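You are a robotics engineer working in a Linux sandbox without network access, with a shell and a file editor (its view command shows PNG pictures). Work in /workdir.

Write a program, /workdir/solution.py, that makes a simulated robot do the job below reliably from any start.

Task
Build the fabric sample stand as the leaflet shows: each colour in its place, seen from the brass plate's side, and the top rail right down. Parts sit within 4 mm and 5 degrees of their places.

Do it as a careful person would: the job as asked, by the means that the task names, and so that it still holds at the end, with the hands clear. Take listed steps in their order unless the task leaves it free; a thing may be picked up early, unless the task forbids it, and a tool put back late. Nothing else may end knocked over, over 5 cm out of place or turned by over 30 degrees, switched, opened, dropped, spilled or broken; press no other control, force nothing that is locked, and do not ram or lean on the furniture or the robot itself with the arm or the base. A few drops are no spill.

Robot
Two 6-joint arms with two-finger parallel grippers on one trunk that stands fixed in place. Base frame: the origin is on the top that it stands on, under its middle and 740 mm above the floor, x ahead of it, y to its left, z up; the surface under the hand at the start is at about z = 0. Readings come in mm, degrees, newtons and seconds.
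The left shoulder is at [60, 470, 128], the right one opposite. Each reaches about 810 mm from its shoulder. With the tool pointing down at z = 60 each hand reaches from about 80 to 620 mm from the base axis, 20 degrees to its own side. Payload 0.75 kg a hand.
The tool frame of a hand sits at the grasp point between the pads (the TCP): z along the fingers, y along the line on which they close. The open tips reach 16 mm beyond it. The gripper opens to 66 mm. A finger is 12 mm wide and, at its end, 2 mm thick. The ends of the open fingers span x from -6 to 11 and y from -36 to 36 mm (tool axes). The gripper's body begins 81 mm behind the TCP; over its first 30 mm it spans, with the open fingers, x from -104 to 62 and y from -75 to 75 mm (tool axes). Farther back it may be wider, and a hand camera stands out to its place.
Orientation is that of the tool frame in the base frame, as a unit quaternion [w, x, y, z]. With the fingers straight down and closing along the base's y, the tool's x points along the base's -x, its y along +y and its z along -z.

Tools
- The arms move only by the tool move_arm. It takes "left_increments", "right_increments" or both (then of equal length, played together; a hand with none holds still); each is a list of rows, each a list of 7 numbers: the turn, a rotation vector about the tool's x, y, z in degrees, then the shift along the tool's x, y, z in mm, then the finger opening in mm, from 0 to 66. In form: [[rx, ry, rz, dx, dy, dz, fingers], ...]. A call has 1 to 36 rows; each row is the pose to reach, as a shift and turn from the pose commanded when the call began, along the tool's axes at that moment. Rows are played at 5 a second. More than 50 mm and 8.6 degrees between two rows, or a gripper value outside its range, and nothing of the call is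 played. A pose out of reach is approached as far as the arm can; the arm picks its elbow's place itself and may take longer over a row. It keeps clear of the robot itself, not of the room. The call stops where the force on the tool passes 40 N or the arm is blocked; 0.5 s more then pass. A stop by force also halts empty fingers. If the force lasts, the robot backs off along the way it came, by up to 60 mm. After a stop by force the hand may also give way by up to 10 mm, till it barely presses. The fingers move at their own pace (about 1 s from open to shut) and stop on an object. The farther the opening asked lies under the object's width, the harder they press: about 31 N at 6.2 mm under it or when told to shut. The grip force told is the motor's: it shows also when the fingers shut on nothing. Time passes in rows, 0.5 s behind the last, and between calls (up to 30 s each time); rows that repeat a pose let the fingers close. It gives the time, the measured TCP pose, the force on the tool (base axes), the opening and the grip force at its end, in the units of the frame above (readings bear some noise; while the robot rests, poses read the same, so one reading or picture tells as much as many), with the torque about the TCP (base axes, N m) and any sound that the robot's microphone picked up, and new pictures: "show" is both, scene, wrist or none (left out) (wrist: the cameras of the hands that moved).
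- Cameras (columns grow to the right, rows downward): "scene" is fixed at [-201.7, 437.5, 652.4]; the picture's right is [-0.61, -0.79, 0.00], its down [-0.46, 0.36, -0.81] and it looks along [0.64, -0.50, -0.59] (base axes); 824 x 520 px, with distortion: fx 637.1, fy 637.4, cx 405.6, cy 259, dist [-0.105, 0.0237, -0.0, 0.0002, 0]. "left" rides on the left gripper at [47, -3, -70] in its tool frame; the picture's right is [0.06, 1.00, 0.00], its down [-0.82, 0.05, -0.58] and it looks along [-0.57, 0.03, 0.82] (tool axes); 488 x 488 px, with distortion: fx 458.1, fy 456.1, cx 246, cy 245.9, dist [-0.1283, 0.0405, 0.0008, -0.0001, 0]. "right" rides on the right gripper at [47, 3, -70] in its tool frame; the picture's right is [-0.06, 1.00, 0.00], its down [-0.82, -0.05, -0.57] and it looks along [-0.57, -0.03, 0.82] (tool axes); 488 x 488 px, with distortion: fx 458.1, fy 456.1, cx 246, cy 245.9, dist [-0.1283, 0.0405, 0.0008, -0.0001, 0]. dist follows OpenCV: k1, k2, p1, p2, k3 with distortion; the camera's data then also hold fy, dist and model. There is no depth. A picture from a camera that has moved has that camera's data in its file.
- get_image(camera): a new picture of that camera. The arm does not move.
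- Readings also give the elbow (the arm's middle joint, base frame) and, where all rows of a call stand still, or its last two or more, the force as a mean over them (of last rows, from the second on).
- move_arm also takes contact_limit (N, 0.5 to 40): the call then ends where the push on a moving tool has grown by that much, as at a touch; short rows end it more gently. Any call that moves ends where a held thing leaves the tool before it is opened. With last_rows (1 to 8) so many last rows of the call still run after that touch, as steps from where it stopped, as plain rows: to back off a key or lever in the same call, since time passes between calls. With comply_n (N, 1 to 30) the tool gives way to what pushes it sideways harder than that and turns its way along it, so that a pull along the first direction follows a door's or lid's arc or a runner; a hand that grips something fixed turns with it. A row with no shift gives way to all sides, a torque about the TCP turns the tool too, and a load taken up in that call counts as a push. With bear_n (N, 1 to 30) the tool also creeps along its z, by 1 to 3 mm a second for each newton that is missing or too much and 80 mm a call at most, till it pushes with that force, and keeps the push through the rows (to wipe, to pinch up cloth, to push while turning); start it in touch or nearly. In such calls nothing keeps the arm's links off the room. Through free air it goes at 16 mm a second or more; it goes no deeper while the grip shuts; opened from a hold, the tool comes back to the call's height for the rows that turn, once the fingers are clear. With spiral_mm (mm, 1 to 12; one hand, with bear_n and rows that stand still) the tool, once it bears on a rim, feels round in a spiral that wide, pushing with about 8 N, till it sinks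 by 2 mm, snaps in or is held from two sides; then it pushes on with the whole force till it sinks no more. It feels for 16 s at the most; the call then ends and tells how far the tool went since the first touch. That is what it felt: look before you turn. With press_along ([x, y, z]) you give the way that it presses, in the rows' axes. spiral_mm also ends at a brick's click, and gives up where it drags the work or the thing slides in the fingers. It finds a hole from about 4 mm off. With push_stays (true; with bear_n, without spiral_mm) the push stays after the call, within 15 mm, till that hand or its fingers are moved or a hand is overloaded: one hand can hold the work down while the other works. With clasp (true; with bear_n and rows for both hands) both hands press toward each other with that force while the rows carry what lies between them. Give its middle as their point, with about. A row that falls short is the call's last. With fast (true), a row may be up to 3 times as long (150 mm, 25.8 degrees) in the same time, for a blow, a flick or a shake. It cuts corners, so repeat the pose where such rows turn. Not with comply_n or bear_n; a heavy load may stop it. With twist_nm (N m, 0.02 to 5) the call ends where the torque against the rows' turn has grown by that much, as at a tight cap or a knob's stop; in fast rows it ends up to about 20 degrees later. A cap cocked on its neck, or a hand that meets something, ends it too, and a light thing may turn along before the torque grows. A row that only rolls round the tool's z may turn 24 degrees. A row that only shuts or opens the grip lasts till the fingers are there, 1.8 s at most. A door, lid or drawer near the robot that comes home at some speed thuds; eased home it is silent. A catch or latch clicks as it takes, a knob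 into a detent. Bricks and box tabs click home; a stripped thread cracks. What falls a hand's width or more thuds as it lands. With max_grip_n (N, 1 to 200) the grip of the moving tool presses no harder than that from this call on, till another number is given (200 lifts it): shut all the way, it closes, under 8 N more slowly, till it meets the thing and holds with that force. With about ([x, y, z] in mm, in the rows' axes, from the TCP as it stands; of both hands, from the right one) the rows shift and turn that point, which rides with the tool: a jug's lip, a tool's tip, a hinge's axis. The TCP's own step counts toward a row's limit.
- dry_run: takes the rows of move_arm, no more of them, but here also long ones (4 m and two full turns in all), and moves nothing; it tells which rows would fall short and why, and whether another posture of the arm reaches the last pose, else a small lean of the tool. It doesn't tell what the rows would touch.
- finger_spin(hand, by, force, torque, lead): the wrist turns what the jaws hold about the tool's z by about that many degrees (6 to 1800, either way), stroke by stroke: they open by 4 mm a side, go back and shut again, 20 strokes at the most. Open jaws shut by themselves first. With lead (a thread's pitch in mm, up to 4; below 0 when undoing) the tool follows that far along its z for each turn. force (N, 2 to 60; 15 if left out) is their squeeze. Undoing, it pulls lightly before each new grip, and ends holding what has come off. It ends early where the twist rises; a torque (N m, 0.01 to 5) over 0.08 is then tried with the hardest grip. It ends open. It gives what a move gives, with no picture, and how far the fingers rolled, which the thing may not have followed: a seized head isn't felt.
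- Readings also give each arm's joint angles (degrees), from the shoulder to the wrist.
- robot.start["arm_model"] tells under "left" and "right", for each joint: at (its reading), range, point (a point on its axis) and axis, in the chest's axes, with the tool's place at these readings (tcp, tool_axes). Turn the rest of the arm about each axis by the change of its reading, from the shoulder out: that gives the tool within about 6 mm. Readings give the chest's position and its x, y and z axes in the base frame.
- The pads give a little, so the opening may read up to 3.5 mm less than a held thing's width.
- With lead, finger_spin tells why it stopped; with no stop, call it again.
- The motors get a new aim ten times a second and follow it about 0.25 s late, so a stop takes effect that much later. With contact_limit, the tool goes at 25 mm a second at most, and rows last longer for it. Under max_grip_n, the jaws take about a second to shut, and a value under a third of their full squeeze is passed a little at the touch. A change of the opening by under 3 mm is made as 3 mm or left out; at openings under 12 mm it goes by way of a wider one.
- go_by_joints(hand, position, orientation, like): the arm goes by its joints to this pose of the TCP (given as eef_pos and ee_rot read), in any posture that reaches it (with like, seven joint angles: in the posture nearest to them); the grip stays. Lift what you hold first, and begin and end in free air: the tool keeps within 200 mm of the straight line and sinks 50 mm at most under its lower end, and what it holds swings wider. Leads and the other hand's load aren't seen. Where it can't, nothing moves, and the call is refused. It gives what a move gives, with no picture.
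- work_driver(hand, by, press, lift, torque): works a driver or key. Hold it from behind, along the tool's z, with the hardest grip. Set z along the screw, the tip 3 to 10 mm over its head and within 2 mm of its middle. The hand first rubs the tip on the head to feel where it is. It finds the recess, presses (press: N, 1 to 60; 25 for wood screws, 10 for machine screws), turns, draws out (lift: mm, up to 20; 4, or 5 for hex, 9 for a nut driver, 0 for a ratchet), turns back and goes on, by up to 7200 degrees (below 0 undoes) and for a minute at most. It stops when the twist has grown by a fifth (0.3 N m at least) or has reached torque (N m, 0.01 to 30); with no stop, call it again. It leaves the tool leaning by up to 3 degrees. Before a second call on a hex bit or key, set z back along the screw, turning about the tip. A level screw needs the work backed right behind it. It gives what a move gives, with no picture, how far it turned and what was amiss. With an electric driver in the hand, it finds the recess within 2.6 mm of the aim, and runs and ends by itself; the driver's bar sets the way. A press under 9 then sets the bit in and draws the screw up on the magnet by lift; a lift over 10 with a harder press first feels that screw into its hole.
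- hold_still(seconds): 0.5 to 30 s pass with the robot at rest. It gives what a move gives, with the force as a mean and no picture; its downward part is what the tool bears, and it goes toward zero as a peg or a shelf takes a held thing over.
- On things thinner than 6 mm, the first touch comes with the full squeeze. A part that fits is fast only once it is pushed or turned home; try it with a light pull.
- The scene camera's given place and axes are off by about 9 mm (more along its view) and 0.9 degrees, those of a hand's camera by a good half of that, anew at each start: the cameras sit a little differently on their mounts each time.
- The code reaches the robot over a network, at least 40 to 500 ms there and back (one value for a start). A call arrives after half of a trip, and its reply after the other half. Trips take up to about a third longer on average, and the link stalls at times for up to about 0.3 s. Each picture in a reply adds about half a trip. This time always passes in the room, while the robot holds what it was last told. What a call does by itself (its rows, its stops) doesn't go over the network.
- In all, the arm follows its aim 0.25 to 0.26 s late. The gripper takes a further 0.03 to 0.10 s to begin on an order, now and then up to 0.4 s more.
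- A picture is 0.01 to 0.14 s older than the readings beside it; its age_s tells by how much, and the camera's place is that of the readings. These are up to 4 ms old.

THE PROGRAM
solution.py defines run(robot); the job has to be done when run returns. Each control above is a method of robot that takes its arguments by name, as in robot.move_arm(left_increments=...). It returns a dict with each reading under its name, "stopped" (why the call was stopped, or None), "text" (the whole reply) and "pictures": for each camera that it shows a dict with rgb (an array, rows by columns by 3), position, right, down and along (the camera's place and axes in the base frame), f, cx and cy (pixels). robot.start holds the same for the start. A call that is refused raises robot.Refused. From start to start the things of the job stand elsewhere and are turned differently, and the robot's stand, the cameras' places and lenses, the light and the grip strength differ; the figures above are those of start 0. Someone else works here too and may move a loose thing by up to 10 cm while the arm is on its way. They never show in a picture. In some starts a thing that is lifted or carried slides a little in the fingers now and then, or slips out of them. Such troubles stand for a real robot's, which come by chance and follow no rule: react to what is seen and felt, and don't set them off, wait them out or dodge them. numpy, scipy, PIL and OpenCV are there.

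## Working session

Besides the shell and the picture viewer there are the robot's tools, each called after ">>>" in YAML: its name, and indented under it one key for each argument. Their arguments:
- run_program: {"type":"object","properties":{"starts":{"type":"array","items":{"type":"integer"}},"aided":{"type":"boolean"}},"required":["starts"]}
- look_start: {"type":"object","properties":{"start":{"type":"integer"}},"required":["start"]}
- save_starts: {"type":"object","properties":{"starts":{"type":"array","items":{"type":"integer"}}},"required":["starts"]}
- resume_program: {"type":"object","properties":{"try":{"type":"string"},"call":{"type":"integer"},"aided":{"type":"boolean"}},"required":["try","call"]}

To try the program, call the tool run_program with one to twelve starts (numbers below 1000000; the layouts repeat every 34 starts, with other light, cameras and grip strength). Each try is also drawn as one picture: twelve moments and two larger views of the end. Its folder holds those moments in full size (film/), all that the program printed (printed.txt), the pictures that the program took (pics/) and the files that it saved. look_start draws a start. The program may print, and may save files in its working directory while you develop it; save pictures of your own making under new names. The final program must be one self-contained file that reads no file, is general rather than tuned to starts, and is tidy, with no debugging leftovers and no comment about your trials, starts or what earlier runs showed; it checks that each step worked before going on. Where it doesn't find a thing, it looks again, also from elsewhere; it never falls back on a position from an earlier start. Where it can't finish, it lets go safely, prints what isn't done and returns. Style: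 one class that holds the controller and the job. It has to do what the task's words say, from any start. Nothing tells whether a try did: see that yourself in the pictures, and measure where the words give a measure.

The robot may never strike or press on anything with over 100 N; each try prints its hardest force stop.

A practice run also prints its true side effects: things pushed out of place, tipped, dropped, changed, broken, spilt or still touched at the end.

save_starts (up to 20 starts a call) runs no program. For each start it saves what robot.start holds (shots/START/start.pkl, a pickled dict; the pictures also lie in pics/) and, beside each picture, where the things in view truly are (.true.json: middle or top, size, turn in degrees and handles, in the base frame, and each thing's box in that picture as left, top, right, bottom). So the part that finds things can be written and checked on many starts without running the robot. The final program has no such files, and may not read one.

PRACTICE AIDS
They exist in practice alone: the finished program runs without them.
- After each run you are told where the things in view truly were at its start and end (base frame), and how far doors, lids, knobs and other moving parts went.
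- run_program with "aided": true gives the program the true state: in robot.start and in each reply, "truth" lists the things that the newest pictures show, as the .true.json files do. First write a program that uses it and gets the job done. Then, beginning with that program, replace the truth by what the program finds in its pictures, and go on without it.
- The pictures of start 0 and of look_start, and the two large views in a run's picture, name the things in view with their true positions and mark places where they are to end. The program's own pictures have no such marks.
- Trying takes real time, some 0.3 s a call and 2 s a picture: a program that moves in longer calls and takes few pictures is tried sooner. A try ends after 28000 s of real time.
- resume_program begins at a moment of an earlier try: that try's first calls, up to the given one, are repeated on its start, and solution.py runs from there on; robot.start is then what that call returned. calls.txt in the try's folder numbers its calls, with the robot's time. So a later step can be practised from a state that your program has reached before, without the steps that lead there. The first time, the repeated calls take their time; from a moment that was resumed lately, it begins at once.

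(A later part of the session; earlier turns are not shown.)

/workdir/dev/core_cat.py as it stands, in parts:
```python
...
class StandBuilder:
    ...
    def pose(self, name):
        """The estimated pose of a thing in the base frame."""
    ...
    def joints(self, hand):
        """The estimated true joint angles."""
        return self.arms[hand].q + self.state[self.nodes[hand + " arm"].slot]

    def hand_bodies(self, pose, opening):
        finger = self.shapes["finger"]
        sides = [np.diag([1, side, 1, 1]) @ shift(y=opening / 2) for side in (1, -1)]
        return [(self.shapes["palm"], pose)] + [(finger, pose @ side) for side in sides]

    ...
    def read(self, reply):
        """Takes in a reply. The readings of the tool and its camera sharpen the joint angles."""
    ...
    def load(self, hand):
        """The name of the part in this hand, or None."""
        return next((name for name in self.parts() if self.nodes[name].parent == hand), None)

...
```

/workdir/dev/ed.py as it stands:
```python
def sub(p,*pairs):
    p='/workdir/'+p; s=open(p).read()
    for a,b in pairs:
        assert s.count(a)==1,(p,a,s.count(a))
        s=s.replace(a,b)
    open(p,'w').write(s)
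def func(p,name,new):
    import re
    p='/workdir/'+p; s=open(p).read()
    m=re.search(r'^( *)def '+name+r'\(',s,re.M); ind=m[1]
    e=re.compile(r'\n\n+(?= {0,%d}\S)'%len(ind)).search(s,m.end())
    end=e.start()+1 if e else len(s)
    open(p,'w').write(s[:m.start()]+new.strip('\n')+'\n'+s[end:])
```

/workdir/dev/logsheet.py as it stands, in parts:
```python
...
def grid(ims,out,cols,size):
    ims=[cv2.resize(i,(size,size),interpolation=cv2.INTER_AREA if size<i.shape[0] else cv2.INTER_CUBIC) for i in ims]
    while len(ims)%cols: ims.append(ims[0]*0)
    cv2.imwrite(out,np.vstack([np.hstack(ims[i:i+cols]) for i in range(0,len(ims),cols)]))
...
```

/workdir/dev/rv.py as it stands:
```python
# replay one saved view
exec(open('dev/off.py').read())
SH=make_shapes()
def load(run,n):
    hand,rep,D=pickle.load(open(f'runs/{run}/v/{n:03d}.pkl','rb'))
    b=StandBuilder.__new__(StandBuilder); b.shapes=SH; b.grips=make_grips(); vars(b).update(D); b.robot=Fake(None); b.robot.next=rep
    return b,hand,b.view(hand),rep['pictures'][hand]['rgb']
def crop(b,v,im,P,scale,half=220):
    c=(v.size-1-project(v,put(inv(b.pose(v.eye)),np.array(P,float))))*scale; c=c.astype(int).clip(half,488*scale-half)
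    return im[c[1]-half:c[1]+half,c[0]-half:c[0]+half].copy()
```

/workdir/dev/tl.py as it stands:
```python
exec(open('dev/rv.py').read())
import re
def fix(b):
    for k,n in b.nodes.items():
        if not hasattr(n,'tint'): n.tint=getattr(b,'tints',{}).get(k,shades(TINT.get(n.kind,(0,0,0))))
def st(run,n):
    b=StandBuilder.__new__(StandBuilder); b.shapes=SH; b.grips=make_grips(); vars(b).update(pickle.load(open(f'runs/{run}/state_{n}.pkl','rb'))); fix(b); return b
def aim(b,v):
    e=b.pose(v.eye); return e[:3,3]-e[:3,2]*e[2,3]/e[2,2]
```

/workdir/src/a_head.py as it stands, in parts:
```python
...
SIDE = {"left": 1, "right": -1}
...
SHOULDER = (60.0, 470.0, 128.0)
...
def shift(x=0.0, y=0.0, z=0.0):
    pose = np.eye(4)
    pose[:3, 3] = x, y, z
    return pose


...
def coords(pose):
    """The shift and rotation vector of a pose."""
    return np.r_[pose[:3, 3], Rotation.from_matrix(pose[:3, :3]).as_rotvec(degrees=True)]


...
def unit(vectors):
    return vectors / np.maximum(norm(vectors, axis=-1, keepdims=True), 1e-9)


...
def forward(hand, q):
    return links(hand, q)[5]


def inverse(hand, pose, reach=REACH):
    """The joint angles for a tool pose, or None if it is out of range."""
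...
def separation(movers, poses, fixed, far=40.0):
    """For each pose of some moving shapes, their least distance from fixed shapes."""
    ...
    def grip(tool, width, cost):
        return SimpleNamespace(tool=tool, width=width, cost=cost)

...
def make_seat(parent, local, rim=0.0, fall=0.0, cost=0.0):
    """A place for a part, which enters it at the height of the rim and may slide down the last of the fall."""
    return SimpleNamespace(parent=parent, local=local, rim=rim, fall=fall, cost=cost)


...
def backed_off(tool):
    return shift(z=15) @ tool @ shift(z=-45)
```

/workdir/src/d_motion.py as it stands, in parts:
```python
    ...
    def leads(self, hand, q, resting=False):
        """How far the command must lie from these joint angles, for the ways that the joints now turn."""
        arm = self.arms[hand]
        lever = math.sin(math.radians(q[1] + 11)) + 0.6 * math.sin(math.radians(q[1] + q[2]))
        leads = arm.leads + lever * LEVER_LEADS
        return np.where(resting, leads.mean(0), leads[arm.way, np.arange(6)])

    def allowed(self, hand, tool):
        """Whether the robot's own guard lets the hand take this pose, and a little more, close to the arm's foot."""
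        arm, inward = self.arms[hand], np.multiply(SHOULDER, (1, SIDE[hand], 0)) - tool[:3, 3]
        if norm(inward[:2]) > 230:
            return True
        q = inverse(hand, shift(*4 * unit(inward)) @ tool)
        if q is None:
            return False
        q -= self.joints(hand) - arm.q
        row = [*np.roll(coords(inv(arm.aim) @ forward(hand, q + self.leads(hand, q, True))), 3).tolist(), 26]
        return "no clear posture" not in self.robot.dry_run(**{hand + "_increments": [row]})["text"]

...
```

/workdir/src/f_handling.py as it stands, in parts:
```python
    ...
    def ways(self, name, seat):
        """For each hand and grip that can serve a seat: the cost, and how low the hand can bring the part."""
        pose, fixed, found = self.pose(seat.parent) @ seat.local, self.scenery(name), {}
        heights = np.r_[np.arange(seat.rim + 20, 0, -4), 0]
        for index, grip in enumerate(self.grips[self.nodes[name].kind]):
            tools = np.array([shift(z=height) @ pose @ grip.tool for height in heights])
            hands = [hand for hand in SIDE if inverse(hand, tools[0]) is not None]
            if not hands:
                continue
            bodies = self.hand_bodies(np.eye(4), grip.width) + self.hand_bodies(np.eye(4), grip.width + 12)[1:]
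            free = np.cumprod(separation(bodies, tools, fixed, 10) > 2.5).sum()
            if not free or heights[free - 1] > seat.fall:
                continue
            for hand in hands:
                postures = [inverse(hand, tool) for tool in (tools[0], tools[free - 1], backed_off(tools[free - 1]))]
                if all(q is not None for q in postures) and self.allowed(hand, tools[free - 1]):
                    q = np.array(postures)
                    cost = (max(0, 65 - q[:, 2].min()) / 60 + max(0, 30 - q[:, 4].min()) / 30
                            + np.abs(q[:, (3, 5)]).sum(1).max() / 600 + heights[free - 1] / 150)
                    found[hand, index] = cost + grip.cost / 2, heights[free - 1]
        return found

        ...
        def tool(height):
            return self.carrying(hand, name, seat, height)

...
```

```bash
cd /workdir && cat > dev/t44.py <<'EOF'
exec(open('dev/tl.py').read())
b=st('035_start63',151); b.allowed=lambda *a:True; name='post 3'; pose=b.pose(name)
W=b.ways(name,make_seat(None,pose,16))
rob=[(b.shapes['robot'],np.eye(4))]
for (h,i),v in W.items():
    g=b.grips['post'][i]; t=pose@g.tool
    print(h,i,np.round(v,2),round(math.degrees(math.acos(-t[2,2]))),inverse(h,t).round(),inverse(h,backed_off(t)).round(),separation(b.hand_bodies(np.eye(4),g.width+12),np.array([t,backed_off(t)]),rob,150).round())
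b=st('031_start30',469); name='right tile 0'; pose=b.pose(name);b.allowed=lambda *a:True
for (h,i),v in b.ways(name,make_seat(None,pose,16)).items():
    g=b.grips['tile'][i]; t=pose@g.tool
    print(h,i,np.round(v,2),round(math.degrees(math.acos(-t[2,2]))),inverse(h,t).round(),inverse(h,backed_off(t)).round(),separation(b.hand_bodies(np.eye(4),g.width+12),np.array([t,backed_off(t)]),rob,150).round())
EOF
python3 dev/t44.py; sed -n '/t552 c161\] PLAN/,/RECOVER /p' runs/035_start63/out.txt | cut -c1-250; python3 - <<'EOF'
import pickle
d=pickle.load(open('/workdir/shots/0/start.pkl','rb'))
for j in d['arm_model']['left']['joints'] if 'joints' in d['arm_model']['left'] else d['arm_model']['left'].items(): print(j)
EOF
```

```text
left 9 [1.03 0.  ] 45 [   1.  -11.  168.  119.   29. -151.] [ -10.  -35.  168.   68.   35. -103.] [ 5. 12.]
left 43 [1.06 0.  ] 30 [ 11. -15. 159.  56.  16. 101.] [  6. -33. 157.  28.  33. 127.] [22.  4.]
left 57 [0.7 0. ] 0 [ 23.  -2. 136.   0.  47. -16.] [ 23. -10. 130.   0.  61. -16.] [ 84. 117.]
left 58 [0.8 0. ] 0 [ 21.  -5. 139.  -0.  47. -17.] [ 21. -14. 133.  -0.  61. -17.] [ 78. 104.]
left 80 [1.15 0.  ] 0 [ 26.   8. 121.   0.  51. 167.] [ 26.   2. 116.   0.  62. 167.] [103. 143.]
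left 81 [0.98 0.  ] 0 [ 24.   3. 129.   0.  49. 166.] [ 24.  -4. 123.   0.  61. 166.] [103. 109.]
left 82 [0.95 0.  ] 0 [ 23.  -2. 136.   0.  47. 164.] [ 23. -10. 130.   0.  61. 164.] [77. 78.]
left 83 [1.04 0.  ] 0 [ 21.  -5. 139.  -0.  47. 163.] [ 21. -14. 133.  -0.  61. 163.] [59. 59.]
right 0 [0.1 0. ] 0 [ 42. -33. 154.  -0.  58. -60.] [ 42. -40. 146.  -0.  74. -60.] [ 3. 33.]
right 16 [0.23 0.  ] 0 [ 44. -32. 154.  -0.  58. 122.] [ 44. -39. 145.  -0.  74. 122.] [ 4. 34.]
right 17 [0.51 0.  ] 0 [ 47. -31. 152.  -0.  59. 126.] [ 47. -38. 143.  -0.  74. 126.] [10. 36.]
right 18 [0.27 0.  ] 10 [ 52. -27. 152.  -9.  62. 135.] [ 54. -33. 143.  -8.  77. 135.] [ 9. 37.]
right 19 [0.3 0. ] 10 [ 54. -26. 151.  -8.  62. 137.] [ 56. -32. 142.  -7.  77. 137.] [10. 37.]
right 20 [0.57 0.  ] 10 [ 56. -25. 149.  -8.  63. 139.] [ 58. -31. 140.  -7.  78. 139.] [17. 45.]
right 21 [0.32 0.  ] 20 [ 60. -20. 149. -14.  67. 146.] [ 63. -25. 140. -12.  82. 145.] [14. 43.]
right 22 [0.35 0.  ] 20 [ 61. -19. 148. -14.  67. 147.] [ 64. -24. 139. -12.  81. 146.] [18. 46.]
right 23 [0.62 0.  ] 20 [ 63. -18. 146. -13.  69. 148.] [ 66. -23. 137. -12.  83. 148.] [25. 54.]
right 24 [0.36 0.  ] 30 [ 66. -12. 146. -18.  73. 154.] [ 69. -17. 137. -16.  86. 152.] [24. 54.]
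right 25 [0.39 0.  ] 30 [ 67. -11. 145. -17.  73. 154.] [ 70. -16. 136. -15.  86. 153.] [27. 55.]
right 26 [0.66 0.  ] 30 [ 68. -11. 143. -17.  75. 155.] [ 71. -15. 134. -15.  88. 154.] [33. 59.]
right 27 [0.4 0. ] 40 [ 70.  -4. 143. -20.  78. 159.] [ 73.  -8. 134. -18.  91. 158.] [27. 58.]
right 28 [0.43 0.  ] 40 [ 70.  -4. 142. -20.  78. 160.] [ 74.  -7. 133. -17.  91. 158.] [27. 59.]
right 29 [0.7 0. ] 40 [ 72.  -3. 140. -19.  80. 160.] [ 75.  -6. 130. -17.  92. 158.] [33. 63.]
[151 t552 c161] PLAN post 3 left lean 45 [-0.  -0.7] to [279. -69.  12.  -0.  -0.  -0.] fall 0.0
[153 t561 c161] fit 47 l {'post 3': 0.96} [-0.4  1.3 -0.2  0.3 -0.   0.1]
[156 t566 c161] TAKE post 3 False 32.9 [  1.4 -89.3 -65.5   0.8  -0.4   0.4]
[156 t566 c161] RECOVER post 3
('at', [25.73, 5.49, 0.0, 84.18, 0.06, 91.09, 25.63])
('range', [[-175.0, 175.0], [-104.0, 70.0], [0.0, 0.0], [2.0, 178.0], [-175.0, 175.0], [-105.0, 126.0], [-175.0, 175.0]])
('point', [[60.0, 470.0, -48.0], [60.0, 470.0, 0.0], [60.0, 470.0, 0.0], [139.3, 431.8, 293.0], [319.4, 345.0, 294.1], [409.5, 301.6, 294.7], [408.2, 302.1, 190.0]])
('axis', [[0.0, 0.0, -1.0], [0.4341, 0.9009, 0.0], [0.0, 0.0, 0.0], [0.4341, 0.9009, 0.0], [-0.9009, 0.4341, -0.0058], [0.4341, 0.9009, -0.001], [0.0124, -0.0049, 0.9999]])
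('slides', [False, False, False, False, False, False, False])
('tcp', [407.1, 302.6, 95.0])
('tool_axes', [[-0.9999, 0.0009, 0.0116], [0.0009, 1.0, 0.0049], [-0.0116, 0.0049, -0.9999]])
```

```bash
cd /workdir && python3 - <<'EOF'
exec(open('dev/ed.py').read())
func('src/d_motion.py','allowed','''
    def allowed(self, hand, tool):
        """Whether the robot's own guard lets the hand take this pose, and go a little nearer to the arm's foot."""
        arm, inward = self.arms[hand], np.multiply(SHOULDER, (1, SIDE[hand], 0)) - tool[:3, 3]
        q = inverse(hand, shift(*4 * unit(inward)) @ tool)
        if q is None:
            return False
        q -= self.joints(hand) - arm.q
        row = [*np.roll(coords(inv(arm.aim) @ forward(hand, q + self.leads(hand, q, True))), 3).tolist(), 26]
        return "no clear posture" not in self.robot.dry_run(**{hand + "_increments": [row]})["text"]
''')
sub('src/f_handling.py',('''            for hand in hands:
                postures = [inverse(hand, tool) for tool in (tools[0], tools[free - 1], backed_off(tools[free - 1]))]
                if all(q is not None for q in postures) and self.allowed(hand, tools[free - 1]):
                    q = np.array(postures)
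                    cost = (max(0, 65 - q[:, 2].min()) / 60 + max(0, 30 - q[:, 4].min()) / 30
                            + np.abs(q[:, (3, 5)]).sum(1).max() / 600 + heights[free - 1] / 150)
                    found[hand, index] = cost + grip.cost / 2, heights[free - 1]
''','''            tools = np.array([tools[0], tools[free - 1], backed_off(tools[free - 1])])
            cramped = 30 - separation(bodies, tools, [(self.shapes["robot"], np.eye(4))], 30)
            for hand in hands:
                postures = [inverse(hand, tool) for tool in tools]
                if any(q is None for q in postures) or cramped.any() and not self.allowed(hand, tools[cramped.argmax()]):
                    continue
                q = np.array(postures)
                strain = np.r_[(65 - q[:, 2].min()) / 60, (q[:, 2].max() - 155) / 15, (30 - q[:, 4].min()) / 30].clip(0)
                cost = strain.sum() + np.abs(q[:, (3, 5)]).sum(1).max() / 600 + cramped.max() / 60 + grip.cost / 2
                found[hand, index] = cost + heights[free - 1] / 150, heights[free - 1]
'''))
EOF
python3 dev/t44.py; cat dev/layouts.py | head -20; cat dev/t8.py
```

```text
left 9 [2.3 0. ] 45 [   1.  -11.  168.  119.   29. -151.] [ -10.  -35.  168.   68.   35. -103.] [ 5. 12.]
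left 43 [1.75 0.  ] 30 [ 11. -15. 159.  56.  16. 101.] [  6. -33. 157.  28.  33. 127.] [22.  4.]
left 57 [0.7 0. ] 0 [ 23.  -2. 136.   0.  47. -16.] [ 23. -10. 130.   0.  61. -16.] [ 84. 117.]
left 58 [0.8 0. ] 0 [ 21.  -5. 139.  -0.  47. -17.] [ 21. -14. 133.  -0.  61. -17.] [ 78. 104.]
left 80 [1.15 0.  ] 0 [ 26.   8. 121.   0.  51. 167.] [ 26.   2. 116.   0.  62. 167.] [103. 143.]
left 81 [0.98 0.  ] 0 [ 24.   3. 129.   0.  49. 166.] [ 24.  -4. 123.   0.  61. 166.] [103. 109.]
left 82 [0.95 0.  ] 0 [ 23.  -2. 136.   0.  47. 164.] [ 23. -10. 130.   0.  61. 164.] [77. 78.]
left 83 [1.04 0.  ] 0 [ 21.  -5. 139.  -0.  47. 163.] [ 21. -14. 133.  -0.  61. 163.] [59. 59.]
right 0 [0.55 0.  ] 0 [ 42. -33. 154.  -0.  58. -60.] [ 42. -40. 146.  -0.  74. -60.] [ 3. 33.]
right 16 [0.66 0.  ] 0 [ 44. -32. 154.  -0.  58. 122.] [ 44. -39. 145.  -0.  74. 122.] [ 4. 34.]
right 17 [0.85 0.  ] 0 [ 47. -31. 152.  -0.  59. 126.] [ 47. -38. 143.  -0.  74. 126.] [10. 36.]
right 18 [0.61 0.  ] 10 [ 52. -27. 152.  -9.  62. 135.] [ 54. -33. 143.  -8.  77. 135.] [ 9. 37.]
right 19 [0.63 0.  ] 10 [ 54. -26. 151.  -8.  62. 137.] [ 56. -32. 142.  -7.  77. 137.] [10. 37.]
right 20 [0.79 0.  ] 10 [ 56. -25. 149.  -8.  63. 139.] [ 58. -31. 140.  -7.  78. 139.] [17. 45.]
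right 21 [0.58 0.  ] 20 [ 60. -20. 149. -14.  67. 146.] [ 63. -25. 140. -12.  82. 145.] [14. 43.]
right 22 [0.55 0.  ] 20 [ 61. -19. 148. -14.  67. 147.] [ 64. -24. 139. -12.  81. 146.] [18. 46.]
right 23 [0.69 0.  ] 20 [ 63. -18. 146. -13.  69. 148.] [ 66. -23. 137. -12.  83. 148.] [25. 54.]
right 24 [0.47 0.  ] 30 [ 66. -12. 146. -18.  73. 154.] [ 69. -17. 137. -16.  86. 152.] [24. 54.]
right 25 [0.43 0.  ] 30 [ 67. -11. 145. -17.  73. 154.] [ 70. -16. 136. -15.  86. 153.] [27. 55.]
right 26 [0.66 0.  ] 30 [ 68. -11. 143. -17.  75. 155.] [ 71. -15. 134. -15.  88. 154.] [33. 59.]
right 27 [0.45 0.  ] 40 [ 70.  -4. 143. -20.  78. 159.] [ 73.  -8. 134. -18.  91. 158.] [27. 58.]
right 28 [0.48 0.  ] 40 [ 70.  -4. 142. -20.  78. 160.] [ 74.  -7. 133. -17.  91. 158.] [27. 59.]
right 29 [0.7 0. ] 40 [ 72.  -3. 140. -19.  80. 160.] [ 75.  -6. 130. -17.  92. 158.] [33. 63.]
import json,glob,numpy as np,pickle
L={}
for s in range(34):
    T=[]
    for f in glob.glob(f'shots/{s}/pics/*.true.json'):
        for t in json.load(open(f))['things']:
            if not any(u['name']==t['name'] and u['centre']==t['centre'] for u in T): T.append(t)
    L[s]=T
if __name__=='__main__':
  for s,T in L.items():
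    def f(n): return ' '.join(f"({t['centre'][0]:.0f},{t['centre'][1]:.0f},{t['yaw']:.0f})" for t in T if n in t['name'])
    print(s,'B',f('base'),'R',f('rail'),'P',f('post holder'),'T',f('tile holder'),len([t for t in T if 'fabric tile' in t['name']]),len([t for t in T if 'grooved' in t['name']]))
  print(set(t['name'] for T in L.values() for t in T))
exec(open('dev/rv.py').read())
import re,os
def tint(b,view,name):
    shape,pose=b.shape(name),b.pose(name)
    box=np.random.default_rng(0).uniform(shape.low+3,shape.high-3,(300,3))
    axis=np.arange(300)%3; 
    top=box.copy(); top[:,2]=shape.high[2]
    eye=put(inv(pose),b.pose(view.eye)[:3,3])
    face=box.copy(); face[:,0]=np.sign(eye[0])*shape.high[0]
    out=[]
    for P in(top,face):
        P=put(pose,P); ok=b.visible(view,P); out.append((np.median(pick(view.image,project(view,put(inv(b.pose(view.eye)),P[ok]))),0) if ok.sum() else np.full(3,np.nan),ok.sum()))
    G=np.mgrid[-150:151:15,-150:151:15,0:1].reshape(3,-1).T+pose[:3,3]*(1,1,0); G=G[b.visible(view,G)]
    wood=np.median(pick(view.image,project(view,put(inv(b.pose(view.eye)),G))),0)
    return [(o-wood,n) for o,n in out],wood
M=np.linalg.inv(shades(np.eye(3)))
for run in('012_start0','012_start3','016_start0','016_start21','016_start22'):
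    L=open(f'runs/{run}/out.txt').read()
    for hand in SIDE:
        n=int(re.findall(rf'spot (\d+) {hand} rack',L)[-1])
        if not os.path.exists(f'runs/{run}/v/{n:03d}.pkl'): continue
        b,h,v,rgb=load(run,n)
        for k in SIDE:
            if k+' posture' not in b.nodes: break
        else:
            b.spot(v,hand+' rack','grey',np.array(eval('['+','.join(re.findall(rf'spot {n} {hand} rack \S+ \[(.*)\]',L)[0].split())+']'))[:3],60,range(-90,90,4))
            for k in range(4):
                (a,c),w=tint(b,v,f'{hand} tile {k}'); print(run,hand,k,(a[0]@M).round(2),a[1],(c[0]@M).round(2),c[1],(w@M).round(2))
```

```bash
cd /workdir && grep -E "spot .* post 2|fit .*'post 2'\: [0-9.]*\}" runs/035_start37/out.txt | tail -8 | cut -c1-150;  grep -E "spot .* right tile 3|fit .*\{'right tile 3'\: [0-9.]*\}" runs/035_start36/out.txt | tail -18 | cut -c1-150; python3 - <<'EOF'
import sys,re,cv2; sys.path.insert(0,'dev'); from logsheet import grid
F=[]
for run,pat,k in(('035_start37',r"(?:spot (\d+) post 2|fit (\d+) . \{'post 2': [0-9.]*\})",6),('035_start36',r"(?:spot (\d+) right tile 3|fit (\d+) . \{'right tile 3': [0-9.]*\})",10)):
    N=sorted({int(a or b) for a,b in re.findall(pat,open(f'runs/{run}/out.txt').read())})[-k:]
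    F+=[f'runs/{run}/v/{n:03d}.jpg' for n in N]
grid([cv2.imread(f) for f in F],'dev/a.png',4,480)
EOF
```

```text
[177 t557 c120] fit 50 l {'post rack': 0.99, 'post 0': 0.7, 'post 1': 0.6, 'post 2': 0.2} [-0.2 -0.   0.1  0.   0.1  0. ]
[179 t563 c120] fit 51 l {'post rack': 0.97, 'post 0': 0.92, 'post 1': 0.94, 'post 2': 0.35} [-0.6 -0.6 -0.7 -0.   0.1  0. ]
[187 t594 c138] spot 54 post 2 0.3 [404.1 229.1  39.    6.   89.9  -6. ]
[189 t615 c156] spot 55 post 2 0.28 [530.1 385.9  10.   89.9  -4.5  -4.5]
[191 t637 c177] spot 56 post 2 0.34 [521.1 220.6  11.  -68.3  69.9  68.3]
[193 t665 c180] fit 57 l {'post 2': 0.7} [-0.5  4.4 -3.   0.1 -0.1 -5.2]
[195 t677 c184] fit 58 l {'post 2': 0.0} [-0.  0. -0.  0.  0.  0.]
[197 t686 c185] fit 59 l {'post 2': 0.53} [-0.7  0.2 -0.2  0.5  1.1 -0.2]
[487 t1530 c349] spot 122 right tile 3 0.33 [ 394.4 -244.4    0.    -0.     0.    42.6]
[489 t1537 c353] spot 123 right tile 3 0.23 [ 399.9 -243.2    0.     0.     0.    42.4]
[491 t1544 c359] spot 124 right tile 3 0.38 [ 400.  -243.2    0.    -0.     0.    41.9]
[493 t1558 c362] fit 125 r {'right tile 3': 0.56} [-8.1  0.2  0.1 -0.  -0.2 -0.3]
[522 t1661 c403] spot 132 right tile 3 0.19 [ 408.7 -232.6    0.    -0.    -0.    52.6]
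[524 t1670 c407] spot 133 right tile 3 0.17 [ 395.2 -248.6    6.   -37.3   84.3   37.3]
[526 t1678 c413] spot 134 right tile 3 0.26 [ 407.  -229.4    0.    -0.     0.    52. ]
[528 t1687 c417] spot 135 right tile 3 0.56 [ 395.1 -254.7    6.   -39.    83.7   39. ]
[530 t1696 c423] spot 136 right tile 3 0.14 [ 396.7 -248.6    6.   -37.8   84.1   37.8]
[532 t1704 c429] spot 137 right tile 3 0.18 [ 394.1 -208.     6.    35.9   84.7  -35.9]
[534 t1714 c435] spot 138 right tile 3 0.3 [ 322.8 -308.9   26.1   -0.4   90.     0.4]
[536 t1726 c436] fit 139 r {'right tile 3': 0.86} [-0.2  5.6  0.3  0.1  2.8 -0.2]
[538 t1732 c437] fit 140 r {'right tile 3': 0.73} [-0.1 -0.   0.5 -0.4 -0.2  0.5]
[540 t1741 c439] fit 141 r {'right tile 3': 0.71} [ 1.3  1.3  0.2 -0.1 -0.4  0.3]grep: warning: stray \ before :
grep: warning: stray \ before :
```

```bash
cd /workdir; wc -l src/*.py; cat src/a_head.py src/b_model.py
```

```text
  320 src/a_head.py
  124 src/b_model.py
  244 src/c_vision.py
  203 src/d_motion.py
  126 src/e_survey.py
  204 src/f_handling.py
  136 src/g_job.py
 1357 total
"""Builds the fabric sample stand: five posts, two rows of tiles and the top rail.

Lengths are in mm and angles in degrees; a pose is a 4 x 4 matrix. The program keeps a model
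of the scene as a tree of poses (arms, hand cameras, parts). A Kalman filter fits the edges of
that model to the hand cameras' pictures, which locates the parts and calibrates the arms.
"""
import contextlib
import itertools
import math
from types import SimpleNamespace

import cv2
import numpy as np
from numpy.linalg import inv, norm
from scipy.linalg import block_diag
from scipy.optimize import linear_sum_assignment
from scipy.spatial import ConvexHull
from scipy.spatial.transform import Rotation

# The arms: shoulder place, link lengths, and the joint ranges that the program uses.
SIDE = {"left": 1, "right": -1}
OTHER = {"left": "right", "right": "left"}
SHOULDER = (60.0, 470.0, 128.0)
UPPER_ARM, FOREARM, HAND = (59.55, 300.0), 300.0, 199.7
REACH = 592.0
LOWEST = np.array([-170, -95, 15, -165, 8, -168])
HIGHEST = np.array([170, 65, 170, 165, 122, 168])

# How far each joint's command must lie from where the joint is to stop, coming from above or from below.
# The shoulder's lead also grows with the lever of the arm's weight.
LEADS = np.array([(-0.12, -0.6, -0.8, -0.15, -0.3, -0.15), (0.1, 0.25, 0.1, 0.2, 0.08, 0.15)])
LEVER_LEADS = np.array([(0, -1.65, 0, 0, 0, 0), (0, -0.35, 0, 0, 0, 0)])
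OPEN = 66.0

# The leaflet: the colours from left to right as seen from the brass plate, bottom row first.
ROWS = (("yellow", "teal", "red", "black"), ("blue", "white", "green", "pink"))
PITCH = 68.0
RACK_PITCH = 48.0
BASE_TOP = 34.0
SOCKET_FLOOR = 12.0
POST_HEIGHT = 146.0
TILE_SIDE = 57.0
RAIL_POCKET = 9.5

# The attempts to bring a part in: the two directions from which it is watched, and how far aside it is aimed.
ATTEMPTS = ((10, 58, 0, 0), (58, 10, 0, 0), (15, 50, -1.2, 0), (50, 0, 1.2, 0), (25, 65, 0, 1.2), (58, 10, 0, -1.2))

# Colours relative to the table's wood, as logarithms of red, green and blue.
TINT = {
    "base": (-0.33, -0.43, -0.39), "rail": (-0.33, -0.43, -0.39), "post": (0.15, 0.1, 0.05),
    "post rack": (0.07, 0.14, 0.29), "tile rack": (0.07, 0.14, 0.29),
    "yellow": (-0.02, -0.06, -0.68), "teal": (-0.9, -0.38, -0.16), "red": (-0.19, -0.71, -0.67),
    "black": (-0.82, -0.73, -0.52), "blue": (-0.8, -0.49, 0.11), "white": (0.13, 0.22, 0.4),
    "green": (-0.66, -0.35, -0.6), "pink": (-0.02, -0.23, -0.02),
}


def shift(x=0.0, y=0.0, z=0.0):
    pose = np.eye(4)
    pose[:3, 3] = x, y, z
    return pose


def turn(axis, degrees):
    """The pose turned about axis 0, 1 or 2."""
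    c, s = math.cos(math.radians(degrees)), math.sin(math.radians(degrees))
    i, j = (axis + 1) % 3, (axis + 2) % 3
    pose = np.eye(4)
    pose[i, i], pose[i, j], pose[j, i], pose[j, j] = c, -s, s, c
    return pose


def down(heading=0.0, lean=0.0):
    """The tool pointing down and leaning toward this heading, with its camera on the low side."""
    return turn(2, heading) @ turn(1, 180 - lean)


def frame(six):
    """The pose with this shift and rotation vector."""
    pose = shift(*six[:3])
    pose[:3, :3] = cv2.Rodrigues(np.radians(np.asarray(six[3:], float)))[0]
    return pose


def coords(pose):
    """The shift and rotation vector of a pose."""
    return np.r_[pose[:3, 3], Rotation.from_matrix(pose[:3, :3]).as_rotvec(degrees=True)]


def put(pose, points):
    return points @ pose[:3, :3].T + pose[:3, 3]


def unit(vectors):
    return vectors / np.maximum(norm(vectors, axis=-1, keepdims=True), 1e-9)


def slope(function, at, step=1e-3):
    value = function(at)
    return np.stack([(function(at + d) - value) / step for d in np.eye(len(at)) * step], -1)


def links(hand, q):
    """The frames of the six joints, the last of them at the grasp point."""
    s = -SIDE[hand]
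    waist = shift(*np.multiply(SHOULDER, (1, -s, 1))) @ turn(2, s * q[0])
    shoulder = waist @ turn(1, q[1])
    elbow = shoulder @ shift(UPPER_ARM[0], 0, UPPER_ARM[1]) @ turn(1, q[2])
    forearm = elbow @ shift(z=FOREARM) @ turn(2, s * q[3])
    wrist = forearm @ turn(1, q[4])
    return waist, shoulder, elbow, forearm, wrist, wrist @ shift(z=HAND) @ turn(2, s * q[5])


def forward(hand, q):
    return links(hand, q)[5]


def inverse(hand, pose, reach=REACH):
    """The joint angles for a tool pose, or None if it is out of range."""
    s = -SIDE[hand]
    wrist = pose[:3, 3] - HAND * pose[:3, 2] - np.multiply(SHOULDER, (1, -s, 1))
    far, upper = norm(wrist), math.hypot(*UPPER_ARM)
    if not 120 < far < reach:
        return None
    bend = math.degrees(math.atan2(*UPPER_ARM))
    heading = math.degrees(math.atan2(wrist[1], wrist[0]))
    q1 = math.degrees(math.atan2(math.hypot(*wrist[:2]), wrist[2])
                      - math.acos((upper ** 2 + far ** 2 - FOREARM ** 2) / (2 * upper * far))) - bend
    q2 = 180 + bend - math.degrees(math.acos((upper ** 2 + FOREARM ** 2 - far ** 2) / (2 * upper * FOREARM)))
    r = (turn(2, heading) @ turn(1, q1 + q2))[:3, :3].T @ pose[:3, :3]
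    q3, q5 = s * np.degrees(np.arctan2((r[1, 2], r[2, 1]), (r[0, 2], -r[2, 0])))
    q = np.array([s * heading, q1, q2, q3, math.degrees(math.acos(np.clip(r[2, 2], -1, 1))), q5])
    return q if (q > LOWEST).all() and (q < HIGHEST).all() else None


def slab(x, y, z):
    """The corners of a box; each argument is a range, a half width, or for z a single height."""
    spans = [v if np.ndim(v) else (-v, v) for v in (x, y)]
    return np.array(list(itertools.product(*spans, np.atleast_1d(z))), float)


def drum(radius, z):
    """The corners of an upright eight-sided prism."""
    return np.array([put(turn(2, angle), np.array([radius, 0, h])) for angle in np.arange(22.5, 360, 45) for h in z])


def mirrored(corners, axis):
    return [corners, corners * np.where(np.arange(3) == axis, -1, 1)]


def solid(pieces, rounding=0.0, step=2.0):
    """A shape made of convex pieces: their planes, and samples along its outward edges."""
    planes, edges = [], []
    for corners in pieces:
        faces = np.unique(ConvexHull(corners).equations.round(5), axis=0)
        planes.append(faces)
        on = np.abs(corners @ faces[:, :3].T + faces[:, 3]) < 0.01
        for i, j in itertools.combinations(range(len(faces)), 2):
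            ends = corners[on[:, i] & on[:, j]]
            if len(ends) > 1:
                along = unit(np.cross(faces[i, :3], faces[j, :3]))
                a, b = ends[np.argsort(ends @ along)[[0, -1]]]
                count = max(1, round(norm(b - a) / step))
                edges += [(a + (b - a) * (k + 0.5) / count, along, faces[i, :3], faces[j, :3]) for k in range(count)]
    most = max(map(len, planes))
    planes = np.array([np.pad(p, ((0, most - len(p)), (0, 0)), "edge") for p in planes])
    points, along, one, two = np.swapaxes(edges, 0, 1)
    cos = (one * two).sum(1, keepdims=True)
    bare = np.ones(len(points), bool)
    for a, b in ((one, two), (two, one)):
        bare &= clearance(planes, points + 0.2 * a - 0.3 * unit(b - cos * a)) > 0
    planes[..., 3] -= rounding
    corners = np.vstack(pieces)
    skin = np.vstack([corners, (points + rounding * (one + two))[bare][::math.ceil(8 / step)]])
    low, high = corners.min(0) - rounding, corners.max(0) + rounding
    return SimpleNamespace(planes=planes, points=points[bare], along=along[bare], step=step, rounding=rounding,
                           faces=np.stack([one, two], 1)[bare], sharp=cos[bare, 0] < 0.5, skin=skin,
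                           low=low, high=high, box=slab(*np.c_[low, high]))


def clearance(planes, points):
    """About how far each point lies outside a shape; below zero inside it."""
    return (planes[..., :3] @ points.T + planes[..., 3:]).max(1).min(0)


def shadowed(planes, points, eye, slack):
    """Whether the shape, grown by slack, lies between each point and the eye."""
    near = planes[..., :3] @ points.T + planes[..., 3:] - slack
    drop = near - (planes[..., :3] @ eye + planes[..., 3] - slack)[..., None]
    cross = near / np.where(np.abs(drop) < 1e-9, 1e-9, drop)
    enter = np.where(drop > -1e-9, cross, 0).max(1).clip(0)
    leave = np.where(drop > -1e-9, 1, cross).min(1).clip(None, 1)
    return (enter < leave).any(0)


def camera_pose(picture):
    pose = shift(*picture["position"])
    pose[:3, :3] = Rotation.from_matrix(np.c_[picture["right"], picture["down"], picture["along"]]).as_matrix()
    return pose


def project(view, points):
    """The pixels of points that are given in the camera's frame."""
    k1, k2, p1, p2 = view.dist[:4]
    depth = np.maximum(points[..., 2], 1)
    x, y = points[..., 0] / depth, points[..., 1] / depth
    r = np.minimum(x * x + y * y, 1.5)
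    gain = 1 + k1 * r + k2 * r * r
    return np.stack([x * gain + 2 * p1 * x * y + p2 * (r + 2 * x * x),
                     y * gain + 2 * p2 * x * y + p1 * (r + 2 * y * y)], -1) * view.focus + view.centre


def pick(image, pixels, *layer):
    """The image's values at these pixels; outside of it, those of its border."""
    rows, columns = image.shape[len(layer):][:2]
    index = (pixels + 0.5).astype(int)
    return image[(*layer, index[..., 1].clip(0, rows - 1), index[..., 0].clip(0, columns - 1))]


def edge_gaps(view, pixels, normals):
    """How far each pixel lies from a strong edge that runs across its normal."""
    return pick(view.gaps, pixels, np.round(np.arctan2(normals[..., 1], normals[..., 0]) * 8 / np.pi).astype(int) % 8)


def shades(logs):
    """Brightness and two weighted colour differences from logarithms of red, green and blue."""
    return np.asarray(logs, np.float32) @ np.float32([[1 / 3, 3, 0], [1 / 3, -3, 2], [1 / 3, 0, -2]])


def separation(movers, poses, fixed, far=40.0):
    """For each pose of some moving shapes, their least distance from fixed shapes."""
    least = np.full(len(poses), float(far))
    for shape, local in movers:
        places = poses @ local
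        for other, pose in fixed:
            into = inv(pose) @ places
            centres = into[:, :3, :3] @ (shape.low + shape.high) / 2 + into[:, :3, 3]
            apart = norm(np.maximum(other.low - centres, centres - other.high).clip(0), axis=1)
            near = np.flatnonzero(apart < norm(shape.high - shape.low) / 2 + far)
            for probe, body, moves in ((shape, other, into[near]), (other, shape, inv(into[near]))):
                points = probe.skin @ moves[:, :3, :3].transpose(0, 2, 1) + moves[:, None, :3, 3]
                index = np.nonzero(((points > body.low - far) & (points < body.high + far)).all(-1))
                np.minimum.at(least, near[index[0]], clearance(body.planes, points[index]))
    return least


def make_shapes():
    """The parts stand on z = 0 with their row along y; the hand's pieces are in tool axes."""
    ribs = [-170, *np.add.outer(PITCH * np.arange(-2, 3), (-10.4, 10.4)).ravel(), 170]
    base = mirrored(slab((11.4, 50), 170, (0, BASE_TOP)), 0)
    base += [slab(11.4, span, (SOCKET_FLOOR, BASE_TOP)) for span in np.reshape(ribs, (-1, 2))]
    base += [slab(11.4, 170, (0, SOCKET_FLOOR))]
    flange = np.vstack([slab((6.5, 11), 10, (21, POST_HEIGHT - 4)), slab((8.5, 10), 8.8, POST_HEIGHT)])
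    web = np.vstack([slab(7, 5, (21, POST_HEIGHT - 6)), slab(7, 3, POST_HEIGHT)])
    foot = np.vstack([slab(11, 10, (2, 21)), slab(10, 9, 0)])
    finger = np.vstack([slab((-4, 6), (0, 2), 16), slab((-26, 26), (4, 25), -44), slab(21, (7, 27), -81)])
    palm = [slab((-27, 23), 75, (-102, -81)), slab((-38, 30), 32, (-230, -102)), slab((23, 60), 13, (-88, -64)),
            slab((-110, -27), 25, (-140, -90))]
    leaflet = np.vstack([slab((190, 390), (-300, 135), 0), slab((320, 390), (-300, 135), 270)])
    bystanders = np.vstack([slab((-100, 375), (540, 900), (0, 50)), slab((-100, 375), (640, 900), 160)])
    walls = [slab((375, 400), 900, (0, 900)), slab((-600, 400), (-690, -665), (0, 900))]
    mounts = [drum(radius, z) + (SHOULDER[0], side * SHOULDER[1], 0)
              for radius, z in ((114, (0, 12)), (70, (0, 150))) for side in (1, -1)]
    return {
        "base": solid(base),
        "post": solid([*mirrored(flange, 0), web, foot]),
        "tile": solid([slab(3.2, TILE_SIDE / 2 - 2.8, (2.8, TILE_SIDE - 2.8))], rounding=2.8),
        "rail": solid([slab(16.5, 152.5, (0.5, 19.5))], rounding=0.5),
        "post rack": solid([slab(30, 120, (0, 28))]),
        "tile rack": solid([slab(95, 39, (0, 20))]),
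        "finger": solid([finger], step=5),
        "palm": solid(palm, step=10),
        "link": solid([slab(42, 42, (-30, FOREARM + 30))], step=25),
        "robot": solid([slab(55, 55, (0, 900)), *mounts], step=40),
        "backdrop": solid([leaflet, bystanders, *walls], step=20),
        "table": solid([slab(1500, 1500, (-500, -2.5))], step=3000),
    }


def make_grips():
    """The ways to hold each kind of part: the tool's pose in its frame, its width there, and a cost."""
    def grip(tool, width, cost):
        return SimpleNamespace(tool=tool, width=width, cost=cost)

    post = [grip(shift(z=POST_HEIGHT - 18) @ down(heading, lean) @ shift(z=-back), 22 if heading % 180 else 20,
                 abs(lean - 20) / 150 + back / 20 + (0 if heading % 180 else 0.2))
            for heading, lean, back in itertools.product((0, 90, 180, 270), (-45, 0, 15, 25, 35, 45, 60), (0, 8))
            if heading % 180 or abs(lean) > 30]
    post += [grip(shift(z=height) @ down(heading, lean) @ shift(z=-15), 22 if heading % 180 else 20,
                  1.2 + abs(height - 100) / 100)
             for heading, lean, height in itertools.product((0, 90, 180, 270), (-90, 90), (10, 45, 80, 115, 134))]
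    tile = [grip(turn(2, heading) @ shift(-back, 0, TILE_SIDE - deep) @ down(0, lean), 12, lean / 200 + cost)
            for heading, lean, (back, deep, cost) in itertools.product(
                (90, 270), (0, 10, 20, 30, 40), ((0, 8, 0), (6, 8, 0.06), (16, 2, 0.6)))]
    tile += [grip(shift(z=TILE_SIDE - 24) @ down(heading, lean) @ shift(z=-back), TILE_SIDE, 1)
             for heading, (lean, back) in itertools.product((0, 180), ((55, 12), (65, 12), (90, 13), (-90, 13)))]
    rail = [grip(shift(0, along, 21) @ down(heading, lean), 34, lean / 100 + abs(along) / 50)
            for heading, lean, along in itertools.product((90, 270), (0, 10, 20, 30), (0, -60, 60, -115, 115))]
    return {"post": post, "tile": tile, "rail": rail}


def make_rests(kind):
    """The poses in which a thing can come to rest on the table."""
    if kind == "post":
        return [np.eye(4)] + [turn(2, yaw) @ shift(-POST_HEIGHT / 2, 0, height) @ turn(1, 90) @ turn(2, roll)
                              for yaw in (0, 180) for roll, height in ((0, 11), (90, 10))]
    return [np.eye(4)] + [shift(-TILE_SIDE / 2, 0, 6) @ turn(1, 90)] * (kind == "tile")


def make_seat(parent, local, rim=0.0, fall=0.0, cost=0.0):
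    """A place for a part, which enters it at the height of the rim and may slide down the last of the fall."""
    return SimpleNamespace(parent=parent, local=local, rim=rim, fall=fall, cost=cost)


def both_ways(seat):
    return seat, make_seat(seat.parent, seat.local @ turn(2, 180), seat.rim, seat.fall, seat.cost + 0.6)


def backed_off(tool):
    return shift(z=15) @ tool @ shift(z=-45)


class StandBuilder:
    """The controller and the job."""

    def __init__(self, robot):
        self.robot = robot
        self.random = np.random.default_rng(0)
        self.shapes, self.grips = make_shapes(), make_grips()
        self.nodes, self.arms = {}, {}
        self.state, self.spread = np.zeros(0), np.zeros((0, 0))
        for hand in SIDE:
            picture = robot.start["pictures"][hand]
            lens = SimpleNamespace(eye=hand + " eye", dist=picture["dist"], size=np.array(picture["rgb"].shape[1::-1]),
                                   focus=np.array([picture["f"], picture["fy"]]),
                                   centre=np.array([picture["cx"], picture["cy"]]))
            self.arms[hand] = SimpleNamespace(q=None, aim=None, gap=OPEN, opening=OPEN, lens=lens, synced=False,
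                                              leads=LEADS.copy(), way=np.ones(6, int), grip=None)
            self.attach(hand + " arm", None, None, (1, 1, 1, 2.5, 2, 3.5))
            self.attach(hand + " posture", hand + " arm", np.eye(4), np.zeros(6))
            self.attach(hand, hand + " posture", np.eye(4), np.zeros(6))
        self.read(robot.start)
        for hand in SIDE:
            mount = inv(self.pose(hand)) @ camera_pose(robot.start["pictures"][hand])
            self.attach(hand + " eye", hand, mount, (5, 5, 7, 0.5, 0.5, 0.5))

    # ------------------------------------------------------------------ the model of the scene

    def attach(self, name, parent, local, sigma, kind=None):
        """Puts a thing into the model, or anew: at a pose in its parent's frame, this uncertain."""
        if name not in self.nodes:
            self.nodes[name] = SimpleNamespace(slot=slice(len(self.state), len(self.state) + 6), kind=kind,
                                               tint=shades(TINT.get(kind, (0, 0, 0))))
            self.state, self.spread = np.r_[self.state, np.zeros(6)], block_diag(self.spread, np.zeros((6, 6)))
        node = self.nodes[name]
        node.parent, node.local = parent, local
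        self.state[node.slot] = self.spread[node.slot] = self.spread[:, node.slot] = 0
        self.spread[node.slot, node.slot] = np.diag(np.square(sigma))

    def forget(self, name, kind=None):
        """Marks a thing as not found yet."""
        self.attach(name, None, shift(z=-999), np.zeros(6), kind)

    def loosen(self, name, sigma, axes=None):
        """Adds to the uncertainty of a thing's pose, along its own axes or those of the given pose."""
        offset = np.eye(4) if axes is None else inv(axes) @ self.pose(name)
        rates = slope(lambda six: coords(inv(offset) @ frame(six) @ offset), np.zeros(6)) * sigma
        slot = self.nodes[name].slot
        self.spread[slot, slot] += rates @ rates.T

    def nudge(self, name, move):
        """Moves a thing in the model, along its own axes."""
        node = self.nodes[name]
        estimate = frame(self.state[node.slot])
        node.local = node.local @ estimate @ move @ inv(estimate)

    def pose(self, name):
        """The estimated pose of a thing in the base frame."""
        if name is None:
            return np.eye(4)
        node = self.nodes[name]
        if node.local is None:
            hand = name.split()[0]
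            return forward(hand, self.joints(hand))
        return self.pose(node.parent) @ node.local @ frame(self.state[node.slot])

    def twists(self, name):
        """How each entry of the state moves a thing: velocity at the origin, and spin."""
        if name is None:
            return np.zeros((6, len(self.state)))
        node = self.nodes[name]
        result = self.twists(node.parent)
        if node.local is None:
            hand = name.split()[0]
            joints = np.array(links(hand, self.joints(hand)))
            axes = np.where(np.array([1, 0, 0, 1, 0, 1])[:, None], -SIDE[hand] * joints[:, :3, 2], joints[:, :3, 1])
            spins = np.radians(axes)
            result[:, node.slot] = np.c_[np.cross(joints[:, :3, 3], spins), spins].T
        else:
            pose = self.pose(name)
            axes, spins = pose[:3, :3].T, np.radians(pose[:3, :3].T)
            result[:, node.slot] = np.block([[axes, 0 * axes], [np.cross(pose[:3, 3], spins), spins]]).T
        return result

    def joints(self, hand):
        """The estimated true joint angles."""
        return self.arms[hand].q + self.state[self.nodes[hand + " arm"].slot]

    def hand_bodies(self, pose, opening):
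        finger = self.shapes["finger"]
        sides = [np.diag([1, side, 1, 1]) @ shift(y=opening / 2) for side in (1, -1)]
        return [(self.shapes["palm"], pose)] + [(finger, pose @ side) for side in sides]

    def parts(self):
        return [name for name, node in self.nodes.items() if node.kind]

    def shape(self, name):
        return self.shapes[self.nodes[name].kind]

    def read(self, reply):
        """Takes in a reply. The readings of the tool and its camera sharpen the joint angles."""
        for hand, arm in self.arms.items():
            tool = shift(*reply[hand + "_eef_pos"])
            tool[:3, :3] = Rotation.from_quat(np.roll(reply[hand + "_ee_rot"], -1)).as_matrix()
            weights = np.array([0.4, 0.4, 0.4, 1, 1, 1])
            if hand in reply.get("pictures", {}) and hand + " eye" in self.nodes:
                tool = camera_pose(reply["pictures"][hand]) @ inv(self.nodes[hand + " eye"].local)
                weights = np.array([0.4, 0.4, 0.4, 4, 4, 4])

            def misfit(q):
                return coords(inv(tool) @ forward(hand, q)) * weights

            q = np.delete(reply[hand + "_joint angles"], 2)
            rates = slope(misfit, q)
            arm.q = q - np.linalg.solve(rates.T @ rates + np.eye(6), rates.T @ misfit(q))
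            arm.opening = reply[hand + "_opening"]
            self.attach(hand, hand + " posture", np.eye(4), (0.15, 0.15, 0.15, 0.04, 0.04, 0.04))
        for hand, arm in self.arms.items():
            if arm.grip and arm.opening < arm.grip.width - 6:
                name = self.load(hand)
                self.attach(name, None, self.pose(name), np.zeros(6))
                arm.grip, arm.synced, self.arms[OTHER[hand]].synced = None, False, False
                raise InterruptedError(f"the {self.nodes[name].kind} slipped out of the fingers")
        return reply
```

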